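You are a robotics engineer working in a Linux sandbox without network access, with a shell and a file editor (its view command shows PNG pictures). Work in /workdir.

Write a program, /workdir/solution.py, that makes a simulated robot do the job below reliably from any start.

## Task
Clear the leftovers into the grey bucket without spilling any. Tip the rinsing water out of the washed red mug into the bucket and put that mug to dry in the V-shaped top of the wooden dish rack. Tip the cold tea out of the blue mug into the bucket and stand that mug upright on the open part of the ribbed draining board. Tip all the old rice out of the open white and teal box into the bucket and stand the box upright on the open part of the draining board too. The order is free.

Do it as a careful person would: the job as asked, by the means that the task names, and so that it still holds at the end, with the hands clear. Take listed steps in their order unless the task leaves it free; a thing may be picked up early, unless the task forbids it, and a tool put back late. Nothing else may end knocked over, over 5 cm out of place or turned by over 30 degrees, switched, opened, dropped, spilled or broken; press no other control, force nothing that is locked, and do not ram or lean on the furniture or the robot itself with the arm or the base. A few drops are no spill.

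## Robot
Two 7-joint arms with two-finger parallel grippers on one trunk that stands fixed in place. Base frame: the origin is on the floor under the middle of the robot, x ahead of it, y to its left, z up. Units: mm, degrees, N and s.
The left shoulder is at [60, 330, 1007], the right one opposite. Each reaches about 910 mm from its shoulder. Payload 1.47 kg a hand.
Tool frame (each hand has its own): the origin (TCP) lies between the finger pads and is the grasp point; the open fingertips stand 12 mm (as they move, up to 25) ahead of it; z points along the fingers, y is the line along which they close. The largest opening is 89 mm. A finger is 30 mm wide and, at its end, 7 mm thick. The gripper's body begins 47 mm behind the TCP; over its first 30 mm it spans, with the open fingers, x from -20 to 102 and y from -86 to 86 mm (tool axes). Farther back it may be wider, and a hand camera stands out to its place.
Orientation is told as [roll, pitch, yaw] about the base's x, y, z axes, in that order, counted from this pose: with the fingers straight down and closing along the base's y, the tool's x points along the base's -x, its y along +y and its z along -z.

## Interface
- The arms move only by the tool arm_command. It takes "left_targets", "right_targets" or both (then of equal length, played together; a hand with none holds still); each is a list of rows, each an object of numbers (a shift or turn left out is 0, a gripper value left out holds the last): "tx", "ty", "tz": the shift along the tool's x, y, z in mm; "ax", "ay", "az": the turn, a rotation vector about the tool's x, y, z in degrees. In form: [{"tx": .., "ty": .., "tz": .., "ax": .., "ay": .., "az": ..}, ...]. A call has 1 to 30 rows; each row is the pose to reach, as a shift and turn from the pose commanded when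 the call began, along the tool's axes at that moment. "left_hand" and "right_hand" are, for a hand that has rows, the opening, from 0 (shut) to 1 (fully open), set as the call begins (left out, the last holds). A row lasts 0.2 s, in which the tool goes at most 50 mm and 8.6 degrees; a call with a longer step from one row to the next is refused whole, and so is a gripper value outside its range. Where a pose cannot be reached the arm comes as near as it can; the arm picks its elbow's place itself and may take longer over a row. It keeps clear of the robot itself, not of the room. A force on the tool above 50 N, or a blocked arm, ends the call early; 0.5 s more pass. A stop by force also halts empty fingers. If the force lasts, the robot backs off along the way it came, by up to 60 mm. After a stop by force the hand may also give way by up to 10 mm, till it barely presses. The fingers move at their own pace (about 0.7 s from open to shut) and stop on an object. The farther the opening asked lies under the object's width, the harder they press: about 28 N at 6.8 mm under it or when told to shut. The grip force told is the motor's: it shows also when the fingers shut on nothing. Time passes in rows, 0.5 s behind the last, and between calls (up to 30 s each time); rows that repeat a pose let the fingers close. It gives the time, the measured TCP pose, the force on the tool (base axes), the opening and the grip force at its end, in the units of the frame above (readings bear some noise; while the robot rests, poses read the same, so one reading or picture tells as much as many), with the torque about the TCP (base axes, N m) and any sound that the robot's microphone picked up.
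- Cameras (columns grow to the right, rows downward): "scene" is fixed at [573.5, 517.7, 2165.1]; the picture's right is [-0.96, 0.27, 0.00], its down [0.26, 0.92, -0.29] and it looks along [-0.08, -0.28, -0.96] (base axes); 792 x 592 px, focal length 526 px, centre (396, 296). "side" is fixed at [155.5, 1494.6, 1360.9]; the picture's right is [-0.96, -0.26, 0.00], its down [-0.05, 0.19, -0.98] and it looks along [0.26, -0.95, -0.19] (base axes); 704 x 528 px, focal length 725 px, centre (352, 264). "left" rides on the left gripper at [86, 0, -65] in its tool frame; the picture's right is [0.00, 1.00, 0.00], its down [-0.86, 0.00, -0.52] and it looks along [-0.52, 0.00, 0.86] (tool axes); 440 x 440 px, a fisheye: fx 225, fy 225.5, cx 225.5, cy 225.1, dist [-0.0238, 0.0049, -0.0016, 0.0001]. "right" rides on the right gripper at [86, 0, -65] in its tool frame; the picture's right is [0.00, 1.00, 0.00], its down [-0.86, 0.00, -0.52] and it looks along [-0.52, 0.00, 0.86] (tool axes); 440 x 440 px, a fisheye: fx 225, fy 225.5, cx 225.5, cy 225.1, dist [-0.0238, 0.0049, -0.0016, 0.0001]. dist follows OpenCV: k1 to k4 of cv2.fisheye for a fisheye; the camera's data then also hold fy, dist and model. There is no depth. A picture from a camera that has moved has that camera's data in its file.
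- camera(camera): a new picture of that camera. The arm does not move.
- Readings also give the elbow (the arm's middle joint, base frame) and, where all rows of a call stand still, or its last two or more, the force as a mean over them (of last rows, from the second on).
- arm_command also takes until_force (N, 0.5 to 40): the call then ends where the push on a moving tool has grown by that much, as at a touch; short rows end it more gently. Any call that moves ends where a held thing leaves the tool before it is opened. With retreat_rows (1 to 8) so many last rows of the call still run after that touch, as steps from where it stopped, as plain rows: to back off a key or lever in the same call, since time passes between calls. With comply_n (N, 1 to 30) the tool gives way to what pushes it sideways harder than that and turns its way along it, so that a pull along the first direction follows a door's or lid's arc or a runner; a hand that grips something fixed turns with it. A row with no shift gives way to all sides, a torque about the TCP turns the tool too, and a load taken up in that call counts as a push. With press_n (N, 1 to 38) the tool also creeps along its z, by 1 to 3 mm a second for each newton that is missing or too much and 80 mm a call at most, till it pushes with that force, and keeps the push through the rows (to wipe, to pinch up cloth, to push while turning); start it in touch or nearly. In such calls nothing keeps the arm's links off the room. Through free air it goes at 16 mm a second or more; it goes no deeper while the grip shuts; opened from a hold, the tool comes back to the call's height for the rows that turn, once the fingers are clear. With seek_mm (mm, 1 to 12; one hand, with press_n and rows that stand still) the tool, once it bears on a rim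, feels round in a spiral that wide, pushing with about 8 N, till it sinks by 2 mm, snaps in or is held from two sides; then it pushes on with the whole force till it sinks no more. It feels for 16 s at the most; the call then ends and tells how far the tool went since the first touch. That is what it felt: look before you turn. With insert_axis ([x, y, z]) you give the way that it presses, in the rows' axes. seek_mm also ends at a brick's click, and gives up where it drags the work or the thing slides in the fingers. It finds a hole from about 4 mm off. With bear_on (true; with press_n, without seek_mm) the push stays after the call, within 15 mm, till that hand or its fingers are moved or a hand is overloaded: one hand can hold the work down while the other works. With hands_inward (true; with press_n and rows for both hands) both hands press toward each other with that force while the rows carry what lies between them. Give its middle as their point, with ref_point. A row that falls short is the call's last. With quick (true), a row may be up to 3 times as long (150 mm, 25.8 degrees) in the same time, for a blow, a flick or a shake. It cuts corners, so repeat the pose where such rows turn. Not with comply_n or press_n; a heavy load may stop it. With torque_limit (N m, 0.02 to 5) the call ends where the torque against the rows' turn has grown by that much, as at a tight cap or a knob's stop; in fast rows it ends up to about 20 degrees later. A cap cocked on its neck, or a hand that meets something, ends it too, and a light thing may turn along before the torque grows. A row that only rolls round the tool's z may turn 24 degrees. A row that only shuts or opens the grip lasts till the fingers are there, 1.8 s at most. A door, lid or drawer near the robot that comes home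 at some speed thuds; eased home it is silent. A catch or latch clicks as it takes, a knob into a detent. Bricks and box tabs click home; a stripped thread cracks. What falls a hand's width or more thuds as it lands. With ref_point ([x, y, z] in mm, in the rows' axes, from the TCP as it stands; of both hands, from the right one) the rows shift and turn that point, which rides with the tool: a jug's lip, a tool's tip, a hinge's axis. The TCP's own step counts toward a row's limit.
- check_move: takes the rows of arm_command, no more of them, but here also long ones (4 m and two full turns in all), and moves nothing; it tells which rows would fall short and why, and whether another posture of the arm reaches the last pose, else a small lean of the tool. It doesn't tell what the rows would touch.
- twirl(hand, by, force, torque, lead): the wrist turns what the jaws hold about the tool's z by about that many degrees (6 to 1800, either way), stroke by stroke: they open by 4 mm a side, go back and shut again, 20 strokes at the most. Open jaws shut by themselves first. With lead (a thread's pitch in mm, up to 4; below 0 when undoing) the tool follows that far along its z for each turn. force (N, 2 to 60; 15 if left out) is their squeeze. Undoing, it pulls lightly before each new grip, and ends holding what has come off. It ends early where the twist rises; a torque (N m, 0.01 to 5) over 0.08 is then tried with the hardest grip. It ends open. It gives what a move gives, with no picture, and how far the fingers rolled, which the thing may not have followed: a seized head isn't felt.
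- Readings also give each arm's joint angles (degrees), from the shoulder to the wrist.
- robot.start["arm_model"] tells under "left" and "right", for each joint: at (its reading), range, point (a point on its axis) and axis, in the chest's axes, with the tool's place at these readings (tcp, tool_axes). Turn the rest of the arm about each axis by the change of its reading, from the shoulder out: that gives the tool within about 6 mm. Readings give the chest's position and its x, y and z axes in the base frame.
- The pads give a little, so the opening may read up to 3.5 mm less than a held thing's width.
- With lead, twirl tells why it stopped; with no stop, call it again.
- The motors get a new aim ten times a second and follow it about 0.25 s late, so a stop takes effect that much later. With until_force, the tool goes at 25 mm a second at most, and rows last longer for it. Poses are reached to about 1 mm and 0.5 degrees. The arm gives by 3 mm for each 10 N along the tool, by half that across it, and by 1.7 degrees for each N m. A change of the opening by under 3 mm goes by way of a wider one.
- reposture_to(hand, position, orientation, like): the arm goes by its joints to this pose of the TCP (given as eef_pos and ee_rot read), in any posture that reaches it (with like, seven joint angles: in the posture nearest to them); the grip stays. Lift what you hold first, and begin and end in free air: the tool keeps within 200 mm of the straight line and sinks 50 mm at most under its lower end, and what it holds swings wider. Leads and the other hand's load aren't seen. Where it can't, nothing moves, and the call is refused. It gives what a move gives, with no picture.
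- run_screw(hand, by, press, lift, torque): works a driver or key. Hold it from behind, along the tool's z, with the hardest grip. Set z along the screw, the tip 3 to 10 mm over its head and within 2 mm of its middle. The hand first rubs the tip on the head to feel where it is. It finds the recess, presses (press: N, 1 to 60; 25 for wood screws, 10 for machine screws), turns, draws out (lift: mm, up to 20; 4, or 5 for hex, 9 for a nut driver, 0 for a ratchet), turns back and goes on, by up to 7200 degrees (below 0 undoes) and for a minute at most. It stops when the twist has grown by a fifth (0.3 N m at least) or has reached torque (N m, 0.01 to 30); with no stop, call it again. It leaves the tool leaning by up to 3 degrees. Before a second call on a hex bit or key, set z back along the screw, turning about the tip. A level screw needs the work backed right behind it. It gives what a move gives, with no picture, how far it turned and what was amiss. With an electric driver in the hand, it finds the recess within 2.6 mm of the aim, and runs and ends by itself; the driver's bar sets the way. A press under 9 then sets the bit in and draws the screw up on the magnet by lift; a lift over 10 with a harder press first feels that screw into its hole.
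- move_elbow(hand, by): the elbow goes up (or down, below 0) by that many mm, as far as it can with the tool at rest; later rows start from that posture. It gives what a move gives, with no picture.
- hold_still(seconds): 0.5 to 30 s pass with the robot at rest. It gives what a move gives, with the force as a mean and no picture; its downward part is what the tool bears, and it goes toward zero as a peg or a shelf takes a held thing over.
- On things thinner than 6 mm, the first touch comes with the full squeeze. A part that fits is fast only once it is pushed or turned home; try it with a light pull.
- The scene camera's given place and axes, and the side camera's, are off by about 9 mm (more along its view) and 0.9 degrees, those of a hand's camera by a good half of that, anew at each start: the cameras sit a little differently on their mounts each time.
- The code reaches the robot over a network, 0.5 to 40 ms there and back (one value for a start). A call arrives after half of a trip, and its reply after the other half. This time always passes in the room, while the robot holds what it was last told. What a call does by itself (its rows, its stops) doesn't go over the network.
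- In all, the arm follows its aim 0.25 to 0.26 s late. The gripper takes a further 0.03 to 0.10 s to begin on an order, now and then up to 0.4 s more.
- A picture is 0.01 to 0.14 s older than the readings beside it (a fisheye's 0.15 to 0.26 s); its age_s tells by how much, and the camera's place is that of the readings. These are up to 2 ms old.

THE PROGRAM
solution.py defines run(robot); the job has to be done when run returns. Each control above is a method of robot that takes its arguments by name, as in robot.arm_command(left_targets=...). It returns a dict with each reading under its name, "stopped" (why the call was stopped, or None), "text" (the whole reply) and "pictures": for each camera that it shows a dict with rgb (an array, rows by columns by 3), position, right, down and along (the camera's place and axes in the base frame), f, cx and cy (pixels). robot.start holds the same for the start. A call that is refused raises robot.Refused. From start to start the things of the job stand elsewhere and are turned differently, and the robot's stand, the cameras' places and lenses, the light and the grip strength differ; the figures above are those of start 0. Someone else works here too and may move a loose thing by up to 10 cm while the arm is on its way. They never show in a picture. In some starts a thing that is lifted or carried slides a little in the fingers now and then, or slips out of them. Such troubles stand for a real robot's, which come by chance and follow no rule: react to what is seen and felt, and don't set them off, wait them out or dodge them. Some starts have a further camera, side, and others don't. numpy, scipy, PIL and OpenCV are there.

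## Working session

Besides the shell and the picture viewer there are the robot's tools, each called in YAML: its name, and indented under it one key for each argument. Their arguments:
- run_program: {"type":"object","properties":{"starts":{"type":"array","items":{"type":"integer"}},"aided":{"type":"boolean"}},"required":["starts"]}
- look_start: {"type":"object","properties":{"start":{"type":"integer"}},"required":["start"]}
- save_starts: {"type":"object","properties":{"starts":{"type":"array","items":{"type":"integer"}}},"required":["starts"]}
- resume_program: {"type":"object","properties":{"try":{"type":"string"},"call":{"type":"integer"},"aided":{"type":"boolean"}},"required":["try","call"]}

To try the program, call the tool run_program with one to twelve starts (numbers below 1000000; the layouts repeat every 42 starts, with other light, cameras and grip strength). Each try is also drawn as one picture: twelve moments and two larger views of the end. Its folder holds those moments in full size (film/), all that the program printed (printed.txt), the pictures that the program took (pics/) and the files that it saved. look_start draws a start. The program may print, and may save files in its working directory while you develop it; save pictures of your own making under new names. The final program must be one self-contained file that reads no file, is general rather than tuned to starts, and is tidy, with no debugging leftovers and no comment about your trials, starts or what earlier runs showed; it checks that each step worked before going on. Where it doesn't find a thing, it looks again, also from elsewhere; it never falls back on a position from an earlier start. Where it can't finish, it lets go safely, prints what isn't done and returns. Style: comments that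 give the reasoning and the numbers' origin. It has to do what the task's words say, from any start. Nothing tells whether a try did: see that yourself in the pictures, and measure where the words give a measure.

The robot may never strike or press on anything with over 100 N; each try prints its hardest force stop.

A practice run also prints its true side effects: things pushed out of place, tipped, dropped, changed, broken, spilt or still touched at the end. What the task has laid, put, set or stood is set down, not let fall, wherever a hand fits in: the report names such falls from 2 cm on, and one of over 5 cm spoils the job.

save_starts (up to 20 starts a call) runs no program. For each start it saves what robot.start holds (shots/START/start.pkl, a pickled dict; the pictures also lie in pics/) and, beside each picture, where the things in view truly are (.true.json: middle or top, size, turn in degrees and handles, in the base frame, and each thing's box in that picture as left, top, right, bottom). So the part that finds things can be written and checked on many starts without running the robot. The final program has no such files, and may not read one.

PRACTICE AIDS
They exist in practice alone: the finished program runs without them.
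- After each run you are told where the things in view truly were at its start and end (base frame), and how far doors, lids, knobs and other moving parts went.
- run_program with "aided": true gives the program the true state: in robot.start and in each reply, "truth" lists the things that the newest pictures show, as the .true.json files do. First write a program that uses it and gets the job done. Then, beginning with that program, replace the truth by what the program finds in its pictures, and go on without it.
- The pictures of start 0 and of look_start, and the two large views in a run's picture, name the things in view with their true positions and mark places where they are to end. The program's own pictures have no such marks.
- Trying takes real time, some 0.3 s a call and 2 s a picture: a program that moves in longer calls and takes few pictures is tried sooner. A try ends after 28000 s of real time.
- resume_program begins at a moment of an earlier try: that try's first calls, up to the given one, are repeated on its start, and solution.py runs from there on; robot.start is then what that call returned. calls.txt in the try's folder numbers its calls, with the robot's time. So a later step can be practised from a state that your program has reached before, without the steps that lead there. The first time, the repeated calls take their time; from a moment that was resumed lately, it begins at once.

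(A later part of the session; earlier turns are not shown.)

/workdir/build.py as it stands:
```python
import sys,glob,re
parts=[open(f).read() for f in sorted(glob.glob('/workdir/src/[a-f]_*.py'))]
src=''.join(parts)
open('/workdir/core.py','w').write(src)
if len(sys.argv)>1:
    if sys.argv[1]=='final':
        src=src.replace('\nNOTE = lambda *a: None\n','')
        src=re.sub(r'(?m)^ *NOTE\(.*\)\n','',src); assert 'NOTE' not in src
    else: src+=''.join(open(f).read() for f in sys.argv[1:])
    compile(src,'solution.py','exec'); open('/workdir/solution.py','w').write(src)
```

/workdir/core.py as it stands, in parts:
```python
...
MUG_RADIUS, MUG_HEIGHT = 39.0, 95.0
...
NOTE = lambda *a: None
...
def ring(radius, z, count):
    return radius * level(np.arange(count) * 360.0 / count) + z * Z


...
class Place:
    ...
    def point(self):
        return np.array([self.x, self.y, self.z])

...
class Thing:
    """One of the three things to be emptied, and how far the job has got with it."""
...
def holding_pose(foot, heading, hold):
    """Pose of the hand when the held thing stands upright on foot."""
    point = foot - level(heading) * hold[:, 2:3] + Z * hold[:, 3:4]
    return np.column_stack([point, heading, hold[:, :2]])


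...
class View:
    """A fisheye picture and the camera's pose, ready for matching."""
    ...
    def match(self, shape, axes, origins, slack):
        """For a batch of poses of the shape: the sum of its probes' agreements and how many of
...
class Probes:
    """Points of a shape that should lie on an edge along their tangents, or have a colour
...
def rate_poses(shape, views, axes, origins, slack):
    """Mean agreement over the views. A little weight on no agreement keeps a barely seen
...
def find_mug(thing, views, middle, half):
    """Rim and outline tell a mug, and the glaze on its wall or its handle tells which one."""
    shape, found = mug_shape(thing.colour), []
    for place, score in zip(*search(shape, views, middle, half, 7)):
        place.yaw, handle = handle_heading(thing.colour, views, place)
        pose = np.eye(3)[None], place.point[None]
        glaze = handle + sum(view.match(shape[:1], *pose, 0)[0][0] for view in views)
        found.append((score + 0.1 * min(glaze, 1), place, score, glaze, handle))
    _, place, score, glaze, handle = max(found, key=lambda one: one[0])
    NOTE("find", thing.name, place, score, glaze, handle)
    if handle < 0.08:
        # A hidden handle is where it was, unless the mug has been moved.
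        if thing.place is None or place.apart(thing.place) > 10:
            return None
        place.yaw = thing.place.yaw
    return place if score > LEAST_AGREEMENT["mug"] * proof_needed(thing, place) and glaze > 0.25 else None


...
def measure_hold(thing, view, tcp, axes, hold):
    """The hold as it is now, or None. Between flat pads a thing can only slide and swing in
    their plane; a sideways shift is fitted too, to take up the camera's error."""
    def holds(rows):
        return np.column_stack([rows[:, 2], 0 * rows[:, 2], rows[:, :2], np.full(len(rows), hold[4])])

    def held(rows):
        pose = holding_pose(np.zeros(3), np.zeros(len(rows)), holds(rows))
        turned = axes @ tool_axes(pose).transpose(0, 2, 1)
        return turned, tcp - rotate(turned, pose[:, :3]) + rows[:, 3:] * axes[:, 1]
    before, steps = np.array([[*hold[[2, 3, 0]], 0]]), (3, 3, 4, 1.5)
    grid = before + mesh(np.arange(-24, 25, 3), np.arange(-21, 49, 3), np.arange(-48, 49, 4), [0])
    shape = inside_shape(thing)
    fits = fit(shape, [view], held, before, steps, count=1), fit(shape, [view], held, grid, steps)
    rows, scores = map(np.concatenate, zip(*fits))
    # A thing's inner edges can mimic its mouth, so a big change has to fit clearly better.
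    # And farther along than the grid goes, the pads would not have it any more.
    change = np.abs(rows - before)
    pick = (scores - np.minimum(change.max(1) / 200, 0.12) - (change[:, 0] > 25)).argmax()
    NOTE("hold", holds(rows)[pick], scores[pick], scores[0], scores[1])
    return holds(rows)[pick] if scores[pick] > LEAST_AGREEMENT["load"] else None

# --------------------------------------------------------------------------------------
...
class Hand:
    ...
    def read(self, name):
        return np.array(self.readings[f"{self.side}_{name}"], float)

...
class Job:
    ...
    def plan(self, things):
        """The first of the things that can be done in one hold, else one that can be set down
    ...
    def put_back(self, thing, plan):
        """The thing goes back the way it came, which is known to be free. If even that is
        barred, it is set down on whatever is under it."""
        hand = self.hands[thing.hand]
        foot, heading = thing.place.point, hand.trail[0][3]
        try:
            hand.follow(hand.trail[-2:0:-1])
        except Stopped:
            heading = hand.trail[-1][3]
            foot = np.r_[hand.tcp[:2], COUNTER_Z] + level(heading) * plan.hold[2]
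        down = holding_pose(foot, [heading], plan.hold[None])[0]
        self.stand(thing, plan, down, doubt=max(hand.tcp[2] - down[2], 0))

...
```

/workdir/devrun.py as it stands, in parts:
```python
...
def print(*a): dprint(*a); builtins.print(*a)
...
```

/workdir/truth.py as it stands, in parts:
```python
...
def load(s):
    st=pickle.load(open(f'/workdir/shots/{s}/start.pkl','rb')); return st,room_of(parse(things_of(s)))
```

```bash
cd /workdir && python3 - <<'E'
import glob,re,numpy as np
for path in sorted(glob.glob('runs/01[5-9]*')+glob.glob('runs/02*')):
    try: L=open(path+'/dev.txt').read().split('\n')
    except: continue
    for l in L:
        m=re.match(r'(\d+) t\d+ plan (\w+) \w+ \[([^\]]*)\]',l)
        if m: name=m[2]; hold=np.array(m[3].split(),float)
        m=re.match(r'(\d+) t\d+ stage (\w+)',l)
        if m: stage=m[2]
        m=re.match(r'(\d+) t\d+ hold \[([^\]]*)\] (\S+) (\S+) (\S+)',l)
        if m:
            h=np.array(m[2].split(),float); sc,s0,s1=map(float,m.groups()[2:]); d=(h-hold)[[0,2,3]]
            if sc>s0+.02 or np.abs(d).max()>14 : print(path[6:8],path[14:],m[1],name,stage,hold[0].round(),d.round().astype(int),sc,s0,s1)
            if np.abs(d).max()>6: hold=h
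E
```

```text
18 17 193 rice unseat 70.0 [0 6 3] 0.47 0.43 0.47
18 21 145 rice lift 62.0 [3 3 0] 0.5 0.46 0.5
18 21 154 rice tip 62.0 [2 4 0] 0.63 0.59 0.63
18 21 164 rice to_board 62.0 [3 3 0] 0.59 0.53 0.59
18 25 205 rice right 70.0 [ 0  6 10] 0.55 0.46 0.55
19 27 182 rice unseat 70.0 [ 8  6 27] 0.53 0.29 0.53
19 27 194 rice tip 78.0 [ 1 -1 -2] 0.59 0.56 0.59
19 28 68 red to_rack 46.0 [-56  -3  14] 0.33 0.05 0.33
19 28 72 red to_rack -10.0 [-6 14 -6] 0.42 0.42 0.42
19 28 83 red to_rack -16.0 [46 -8 -6] 0.41 0.13 0.41
19 28 92 red to_rack 30.0 [-54  10  10] 0.38 0.17 0.38
19 28 104 red to_rack -24.0 [54 -6 -8] 0.42 0.12 0.42
19 29 172 rice unseat 78.0 [ 1  0 -1] 0.55 0.51 0.55
19 8 174 rice unseat 62.0 [ 4 -8 36] 0.44 0.21 0.44
19 8 190 rice unseat 62.0 [3 2 5] 0.46 0.36 0.46
19 8 193 rice lift 62.0 [3 2 5] 0.51 0.46 0.51
20 210010 189 rice right 62.0 [0 4 5] 0.61 0.58 0.61
20 210010 192 rice to_board 62.0 [0 4 4] 0.57 0.54 0.57
20 4748 105 red to_rack 39.0 [-52  11   9] 0.37 0.13 0.37
20 4748 117 red to_rack -12.0 [ 47 -10  -8] 0.42 0.11 0.42
20 4748 190 rice to_bucket 70.0 [ 2  5 16] 0.57 0.26 0.57
21 58 165 rice unseat 70.0 [ 4  5 30] 0.54 0.17 0.54
21 58 188 rice to_board 74.0 [4 0 6] 0.56 0.38 0.56
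21 61 122 blue unseat 46.0 [ 0 -1 31] 0.5 0.26 0.5
22 252018 148 rice to_bucket 62.0 [0 4 4] 0.54 0.51 0.54
22 63005 174 rice unseat 78.0 [ 47 -17  35] 0.66 0.55 0.66
22 63005 219 rice to_board 78.0 [ 48 -20  36] 0.66 0.55 0.66
22 840017 84 red unseat 46.0 [ 0  0 26] 0.48 0.43 0.48
```

```bash
cd /workdir && rm -rf src_v4 && cp -r src src_v4 && python3 - <<'E'
import re
def sub(f,a,b):
    s=open(f).read(); assert s.count(a)==1,(f,a,s.count(a)); open(f,'w').write(s.replace(a,b))
sub('src/d_see.py','''    # A thing's inner edges can mimic its mouth, so a big change has to fit clearly better.
    # And farther along than the grid goes, the pads would not have it any more.
    change = np.abs(rows - before)
    pick = (scores - np.minimum(change.max(1) / 200, 0.12) - (change[:, 0] > 25)).argmax()
''','''    # A thing's inner edges can mimic its mouth, so a big change has to fit clearly better.
    # The mouth's other tilt shows as a big slide and a big swing at once, which is least likely.
    # And farther along than the grid goes, the pads would not have it any more.
    change = np.abs(rows - before)
    both = np.minimum(change[:, :2].max(1), change[:, 2])
    pick = (scores - np.minimum(change.max(1) / 200, 0.12) - (both / 70) ** 2 - (change[:, 0] > 25)).argmax()
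''')
sub('src/d_see.py','''    NOTE("find", thing.name, place, score, glaze, handle)
''','''    NOTE("find", thing.name, place, score, glaze, handle)
    mouth = [Probes(np.vstack([ring(radius, MUG_HEIGHT, 12) for radius in (12, 26)]), colour=thing.colour)]
    if rate_poses(mouth, views, np.eye(3)[None], place.point[None], 0)[0] > 0.3:
        # Glaze where the mouth should be: the mug has fallen on its side.
        return None
''')
sub('src/f_job.py','''        down = holding_pose(foot, [heading], plan.hold[None])[0]
''','''        # However the thing has swung, a hand that leans more would meet the worktop first.
        plan.hold[0] = min(plan.hold[0], 80)
        down = holding_pose(foot, [heading], plan.hold[None])[0]
''')
E
python3 build.py devrun.py; (python3 z3.py mug 4 None > o1.txt 2>/dev/null) & python3 - <<'E' > o2.txt 2>/dev/null
from dev import *
import core
notes=[]; core.NOTE=lambda *a: notes.append(a)
for d in pickle.load(open('v/held_box.pkl','rb')):
    if d['hold'][0]==78 or (d['run'],d['call']) in(('019_start27',182),('019_start8',174),('021_start58',165),('020_start4748',190)):
        v=View(dict(d['p'],rgb=cv2.imdecode(d['p']['rgb'],1)),d['eye'],d['A'],of='load'); core.measure_hold(Thing('x','left','teal',False),v,d['tcp'],d['ax'],d['hold']); h=notes[-1][1]
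        if np.abs(h-d['hold']).max()>6: print(d['run'],d['call'],(h-d['hold']).round(),np.round(notes[-1][2:],2).tolist())
E
wait; cat o1.txt o2.txt
```

```text
None
   bad
   1
   19-28c72 to_rack l46 [-58   0  12] 0.33/0.05 e[-16.  -1.   6.] t32/28
  lean 0 n29 score 0.37 min 0.33 lead 0.35 min 0.06 err 2.0 0.9 maxswing 3
  lean 20 n7 score 0.33 min 0.27 lead 0.33 min 0.27 err 2.1 1.8 maxswing 5
  lean 36 n4 score 0.44 min 0.39 lead 0.44 min 0.39 err 1.1 0.7 maxswing 2
  lean 46 n168 score 0.46 min 0.35 lead 0.46 min 0.15 err 1.2 0.7 maxswing 57
019_start27 182 [ 8.  0.  6. 27.  0.] [0.53, 0.29, 0.53]
019_start31 161 [1. 0. 4. 7. 0.] [0.54, 0.54, 0.54]
019_start31 168 [1. 0. 5. 8. 0.] [0.52, 0.47, 0.52]
019_start31 171 [1. 0. 5. 9. 0.] [0.51, 0.48, 0.51]
019_start8 174 [ 3.  0. -8. 36.  0.] [0.44, 0.21, 0.44]
020_start12645 174 [-1.  0.  7.  4.  0.] [0.45, 0.43, 0.45]
020_start12645 180 [-1.  0.  7.  4.  0.] [0.51, 0.5, 0.51]
020_start4748 190 [ 2.  0.  5. 16.  0.] [0.57, 0.26, 0.57]
021_start58 165 [ 4.  0.  5. 30.  0.] [0.54, 0.17, 0.54]
022_start299 186 [2. 0. 2. 8. 0.] [0.61, 0.61, 0.61]
022_start299 189 [2. 0. 2. 8. 0.] [0.61, 0.61, 0.61]
022_start299 195 [ 1.  0.  3. 12.  0.] [0.57, 0.52, 0.57]
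022_start299 202 [-1.  0.  4. 10.  0.] [0.56, 0.51, 0.56]
022_start299 205 [-1.  0.  4. 10.  0.] [0.52, 0.43, 0.52]
```

```bash
cd /workdir && python3 chk.py 022 2>&1 | cut -c1-150
```

```text
22_start299 min: mug 0.27 box 0.34 hold 0.28 lie 0.40 plans 4 offs 0
22_start8414 min: mug 0.25 box 0.35 hold 0.38 lie 0.41 plans 5 offs 0
      [stopped] 73 arm_command stopped in row 6 (right hand): the held thing left the tool; the commanded pose is now the me
22_start16807 min: mug 0.22 box 0.37 hold 0.37 lie 0.39 plans 4 offs 0
22_start29425 min: mug 0.25 box 0.33 hold 0.35 lie 0.39 plans 4 offs 0
      [stopped] 92 arm_command stopped in row 6 (left hand): the held thing left the tool; the commanded pose is now the mea
22_start42029 min: mug 0.24 box 0.35 hold 0.36 lie 0.41 plans 4 offs 1
22_start63005 min: mug 0.28 box 0.14 hold 0.33 lie 0.38 plans 6 offs 0
      [stopped] 175 arm_command stopped in row 11 (left hand): the arm was blocked; the commanded pose is now the measured o
      [stopped] 231 arm_command stopped in row 11 (left hand): the arm was blocked; the commanded pose is now the measured o
22_start84021 min: mug 0.27 box 0.39 hold 0.42 lie 0.38 plans 3 offs 0
22_start126028 min: mug 0.26 box 0.36 hold 0.40 lie 0.41 plans 3 offs 1
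22_start168020 min: mug 0.27 box 0.36 hold 0.38 lie 0.40 plans 4 offs 0
22_start252018 min: mug 0.26 box 0.42 hold 0.42 lie 0.43 plans 3 offs 0
22_start420003 min: mug 0.26 box 0.39 hold 0.36 lie 0.39 plans 4 offs 0
22_start840017 min: mug 0.11 box 0.40 hold 0.28 lie 0.00 plans 12 offs 0
      [stopped] 101 arm_command stopped in row 9 (right hand): the held thing left the tool; the commanded pose is now the m
```

View /workdir/v/a.png

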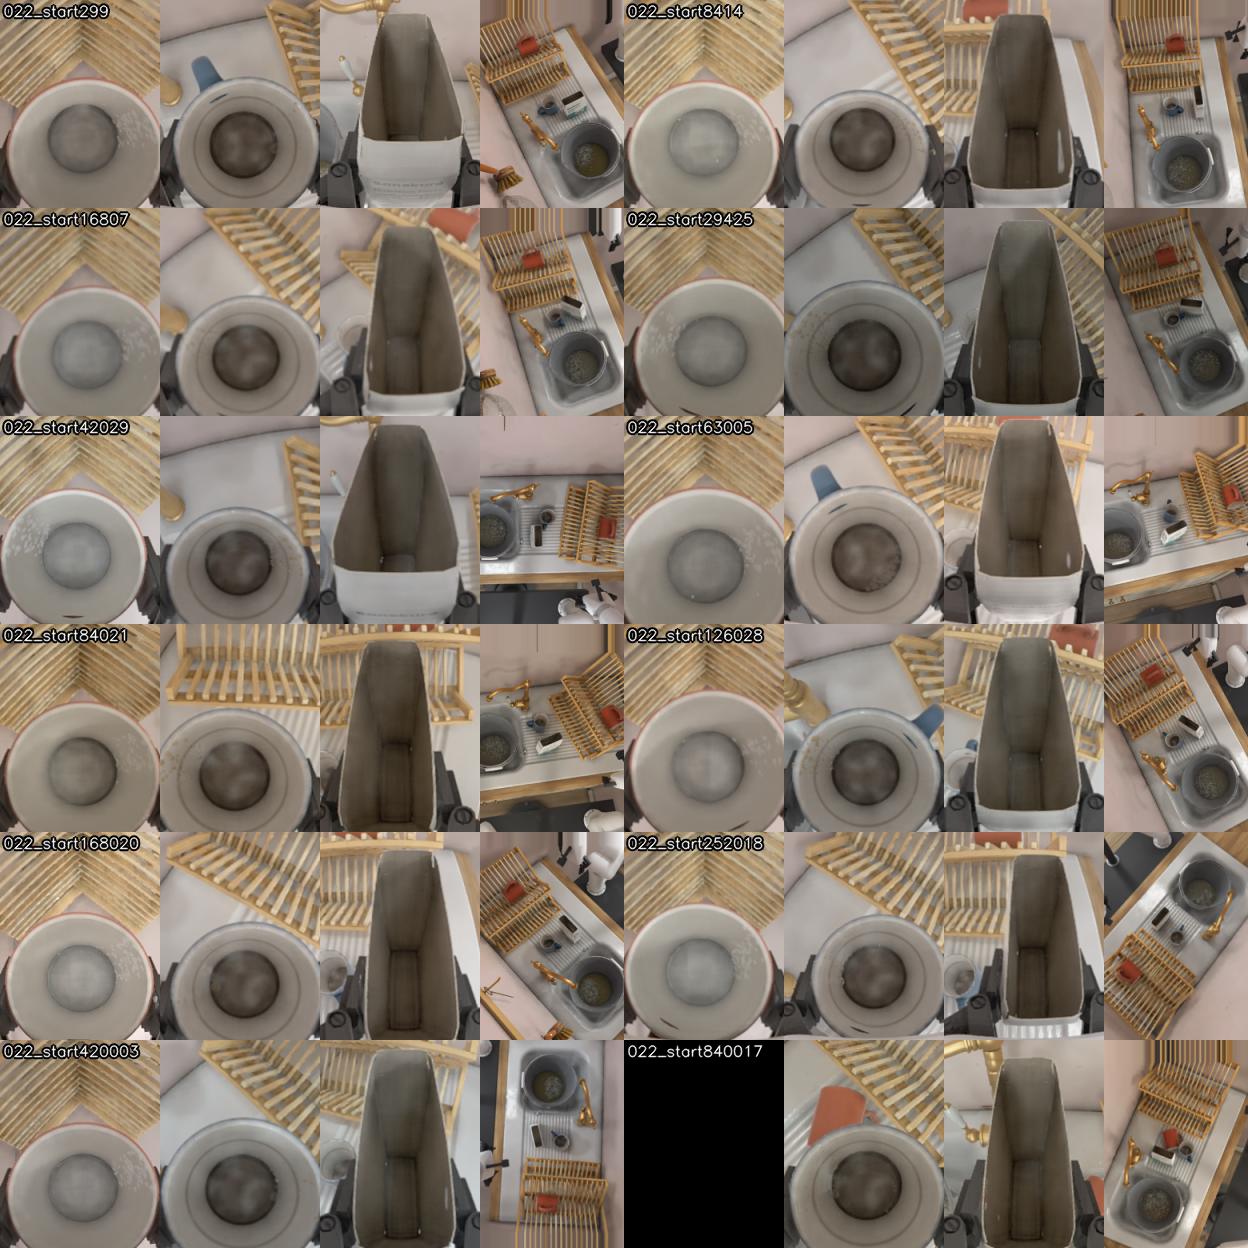

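```bash
cd /workdir && ls start0 start0/pics shots/0 shots/0/pics; python3 - <<'E'
import json,glob
for f in sorted(glob.glob('shots/0/**/*scene*.true.json',recursive=True)):
    d=json.load(open(f)); 
    for x in (d if isinstance(d,list) else d.get('things',d)):
        if any(k in str(x).lower() for k in ('rack','goal','board','place','mug')): print(str(x)[:330])
E
sed -n 1,45p src/a_head.py; grep -n "RACK_LEAN\|^SEAT" src/*.py | head -4; sed -n '/^def hinged/,/return pose/p' src/c_plan.py
```

```text
shots/0:
pics
start.pkl

shots/0/pics:
000_left.json
000_left.png
000_left.true.json
000_right.json
000_right.png
000_right.true.json
000_scene.json
000_scene.png
000_scene.true.json
000_side.json
000_side.png
000_side.true.json

start0:
pics

start0/pics:
000_left.json
000_left.png
000_right.json
000_right.png
000_scene.json
000_scene.png
000_side.json
000_side.png
{'name': 'mug', 'centre': [684.0, -52.0, 951.0], 'size': [116.0, 78.0, 95.0], 'yaw': 111.0, 'tilt': 1, 'foot_top_z': [903.0, 1000.0], 'handles': [[664.0, -2.0, 959.0]], 'box': [266, 205, 304, 251]}
{'name': 'dish rack', 'top': [671.0, -411.0, 1056.0], 'size': [200.0, 340.0], 'yaw': -90.0}
{'name': 'mug', 'centre': [421.0, 595.0, 951.0], 'size': [116.0, 78.0, 95.0], 'yaw': 140.0, 'tilt': 0, 'foot_top_z': [904.0, 999.0], 'handles': [[380.0, 630.0, 959.0]], 'box': [443, 444, 496, 484]}
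{'name': 'draining board', 'top': [595.0, -115.0, 905.0], 'size': [200.0, 250.0], 'yaw': -90.0}
{'name': 'dish rack', 'centre': [671.0, -419.0, 1049.0], 'size': [280.0, 412.0, 286.0], 'yaw': -90.0, 'tilt': 0, 'foot_top_z': [906.0, 1193.0], 'box': [147, 0, 350, 165]}
{'name': 'dish rack wing', 'centre': [676.0, -401.0, 1040.0], 'handles': [[673.0, -279.0, 1133.0]], 'moves': 'turns', 'axis': [1.0, -0.03, 0.01], 'pivot': [671.0, -411.0, 1044.0], 'now': -0.0, 'shut_open': [72.0, 0.0], 'box': [170, 60, 341, 131]}
"""Tips two mugs and a rice box out into the bucket and puts them to dry.

The hand cameras find the sink, the bucket, the rack and the three things by matching shapes
of known size. For each thing a whole motion, from the grasp to the release, is planned with
a model of the arm and the kitchen; where no single hold will do, the thing is first set down
turned. After every stage the camera sees how the thing sits in the fingers, and what no
longer fits is planned anew. Units are mm, degrees, N and s.
"""
import contextlib
import copy
from dataclasses import dataclass

import cv2
import numpy as np
from scipy.spatial.transform import Rotation

# Sizes of the things and of the kitchen (mm), measured in calibrated pictures.
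COUNTER_Z = 904.0
MUG_RADIUS, MUG_HEIGHT = 39.0, 95.0
HANDLE_REACH, HANDLE_HEIGHT = 77.0, 55.0
BOX_LENGTH, BOX_WIDTH, BOX_HEIGHT = 115.0, 48.0, 170.0
BOX_FACES, BOX_MOUTH = (112.0, 45.0), (102.0, 34.0)     # between its edges as they show
BOX_MOUTH_NEAR = (109.0, 33.5)     # from near, the thin end flaps show too
BUCKET_RADIUS, BUCKET_RIM_Z = 133.0, 1002.0
SEAT = (6.0, 191.0)       # a mug's axis in the V: toward the lower wing, and over the worktop
# Parts of the kitchen, counted from the sink's front left corner: the open ribs, the free
# worktop beside the sink, the basin, and the end of the board on which the rack stands.
BOARD_MIDDLE, BOARD_HALF = np.array([243.0, -575.0]), np.array([125.0, 100.0])
WORKTOP_MIDDLE, WORKTOP_HALF = np.array([130.0, 125.0]), np.array([165.0, 115.0])
BASIN_MIDDLE, RACK_MIDDLE = (265.0, -265.0, 0.0), (310.0, -850.0, 0.0)
# What the wrist bears with an empty mug (300 g) and with the empty box (50 g).
MUG_WEIGHT, BOX_WEIGHT = 2.95, 0.5

NOTE = lambda *a: None


def sind(a):
    return np.sin(np.radians(a))


def cosd(a):
    return np.cos(np.radians(a))


def wrap(a):
src/a_head.py:25:SEAT = (6.0, 191.0)       # a mug's axis in the V: toward the lower wing, and over the worktop
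src/c_plan.py:12:RACK_LEAN = 44.0      # the hand fits between the wings of the V at this lean, and little more
src/c_plan.py:99:    sag = share * np.maximum(90 - RACK_LEAN - hold[..., :1], 0)
src/c_plan.py:393:                                     RACK_LEAN * ones, now[:, 5] + wrap(180 - now[:, 5])])
def hinged(pose, hold, share):
    """A mug that has swung down in the fingers meets the V with the edge of its foot, which
    touches both wings 27 mm below its axis. A hand that goes round that edge to pose turns
    the mug level again. This is where it is with a share of that turn still to go."""
    sag = share * np.maximum(90 - RACK_LEAN - hold[..., :1], 0)
    back, up = hold[..., 3:4], hold[..., 2:3] + 27
    pose = pose.copy()
    pose[..., :3] += (level(pose[..., 3]) * (back * (1 - cosd(sag)) + up * sind(sag))
                      + Z * (back * sind(sag) - up * (1 - cosd(sag))))
    return pose
```

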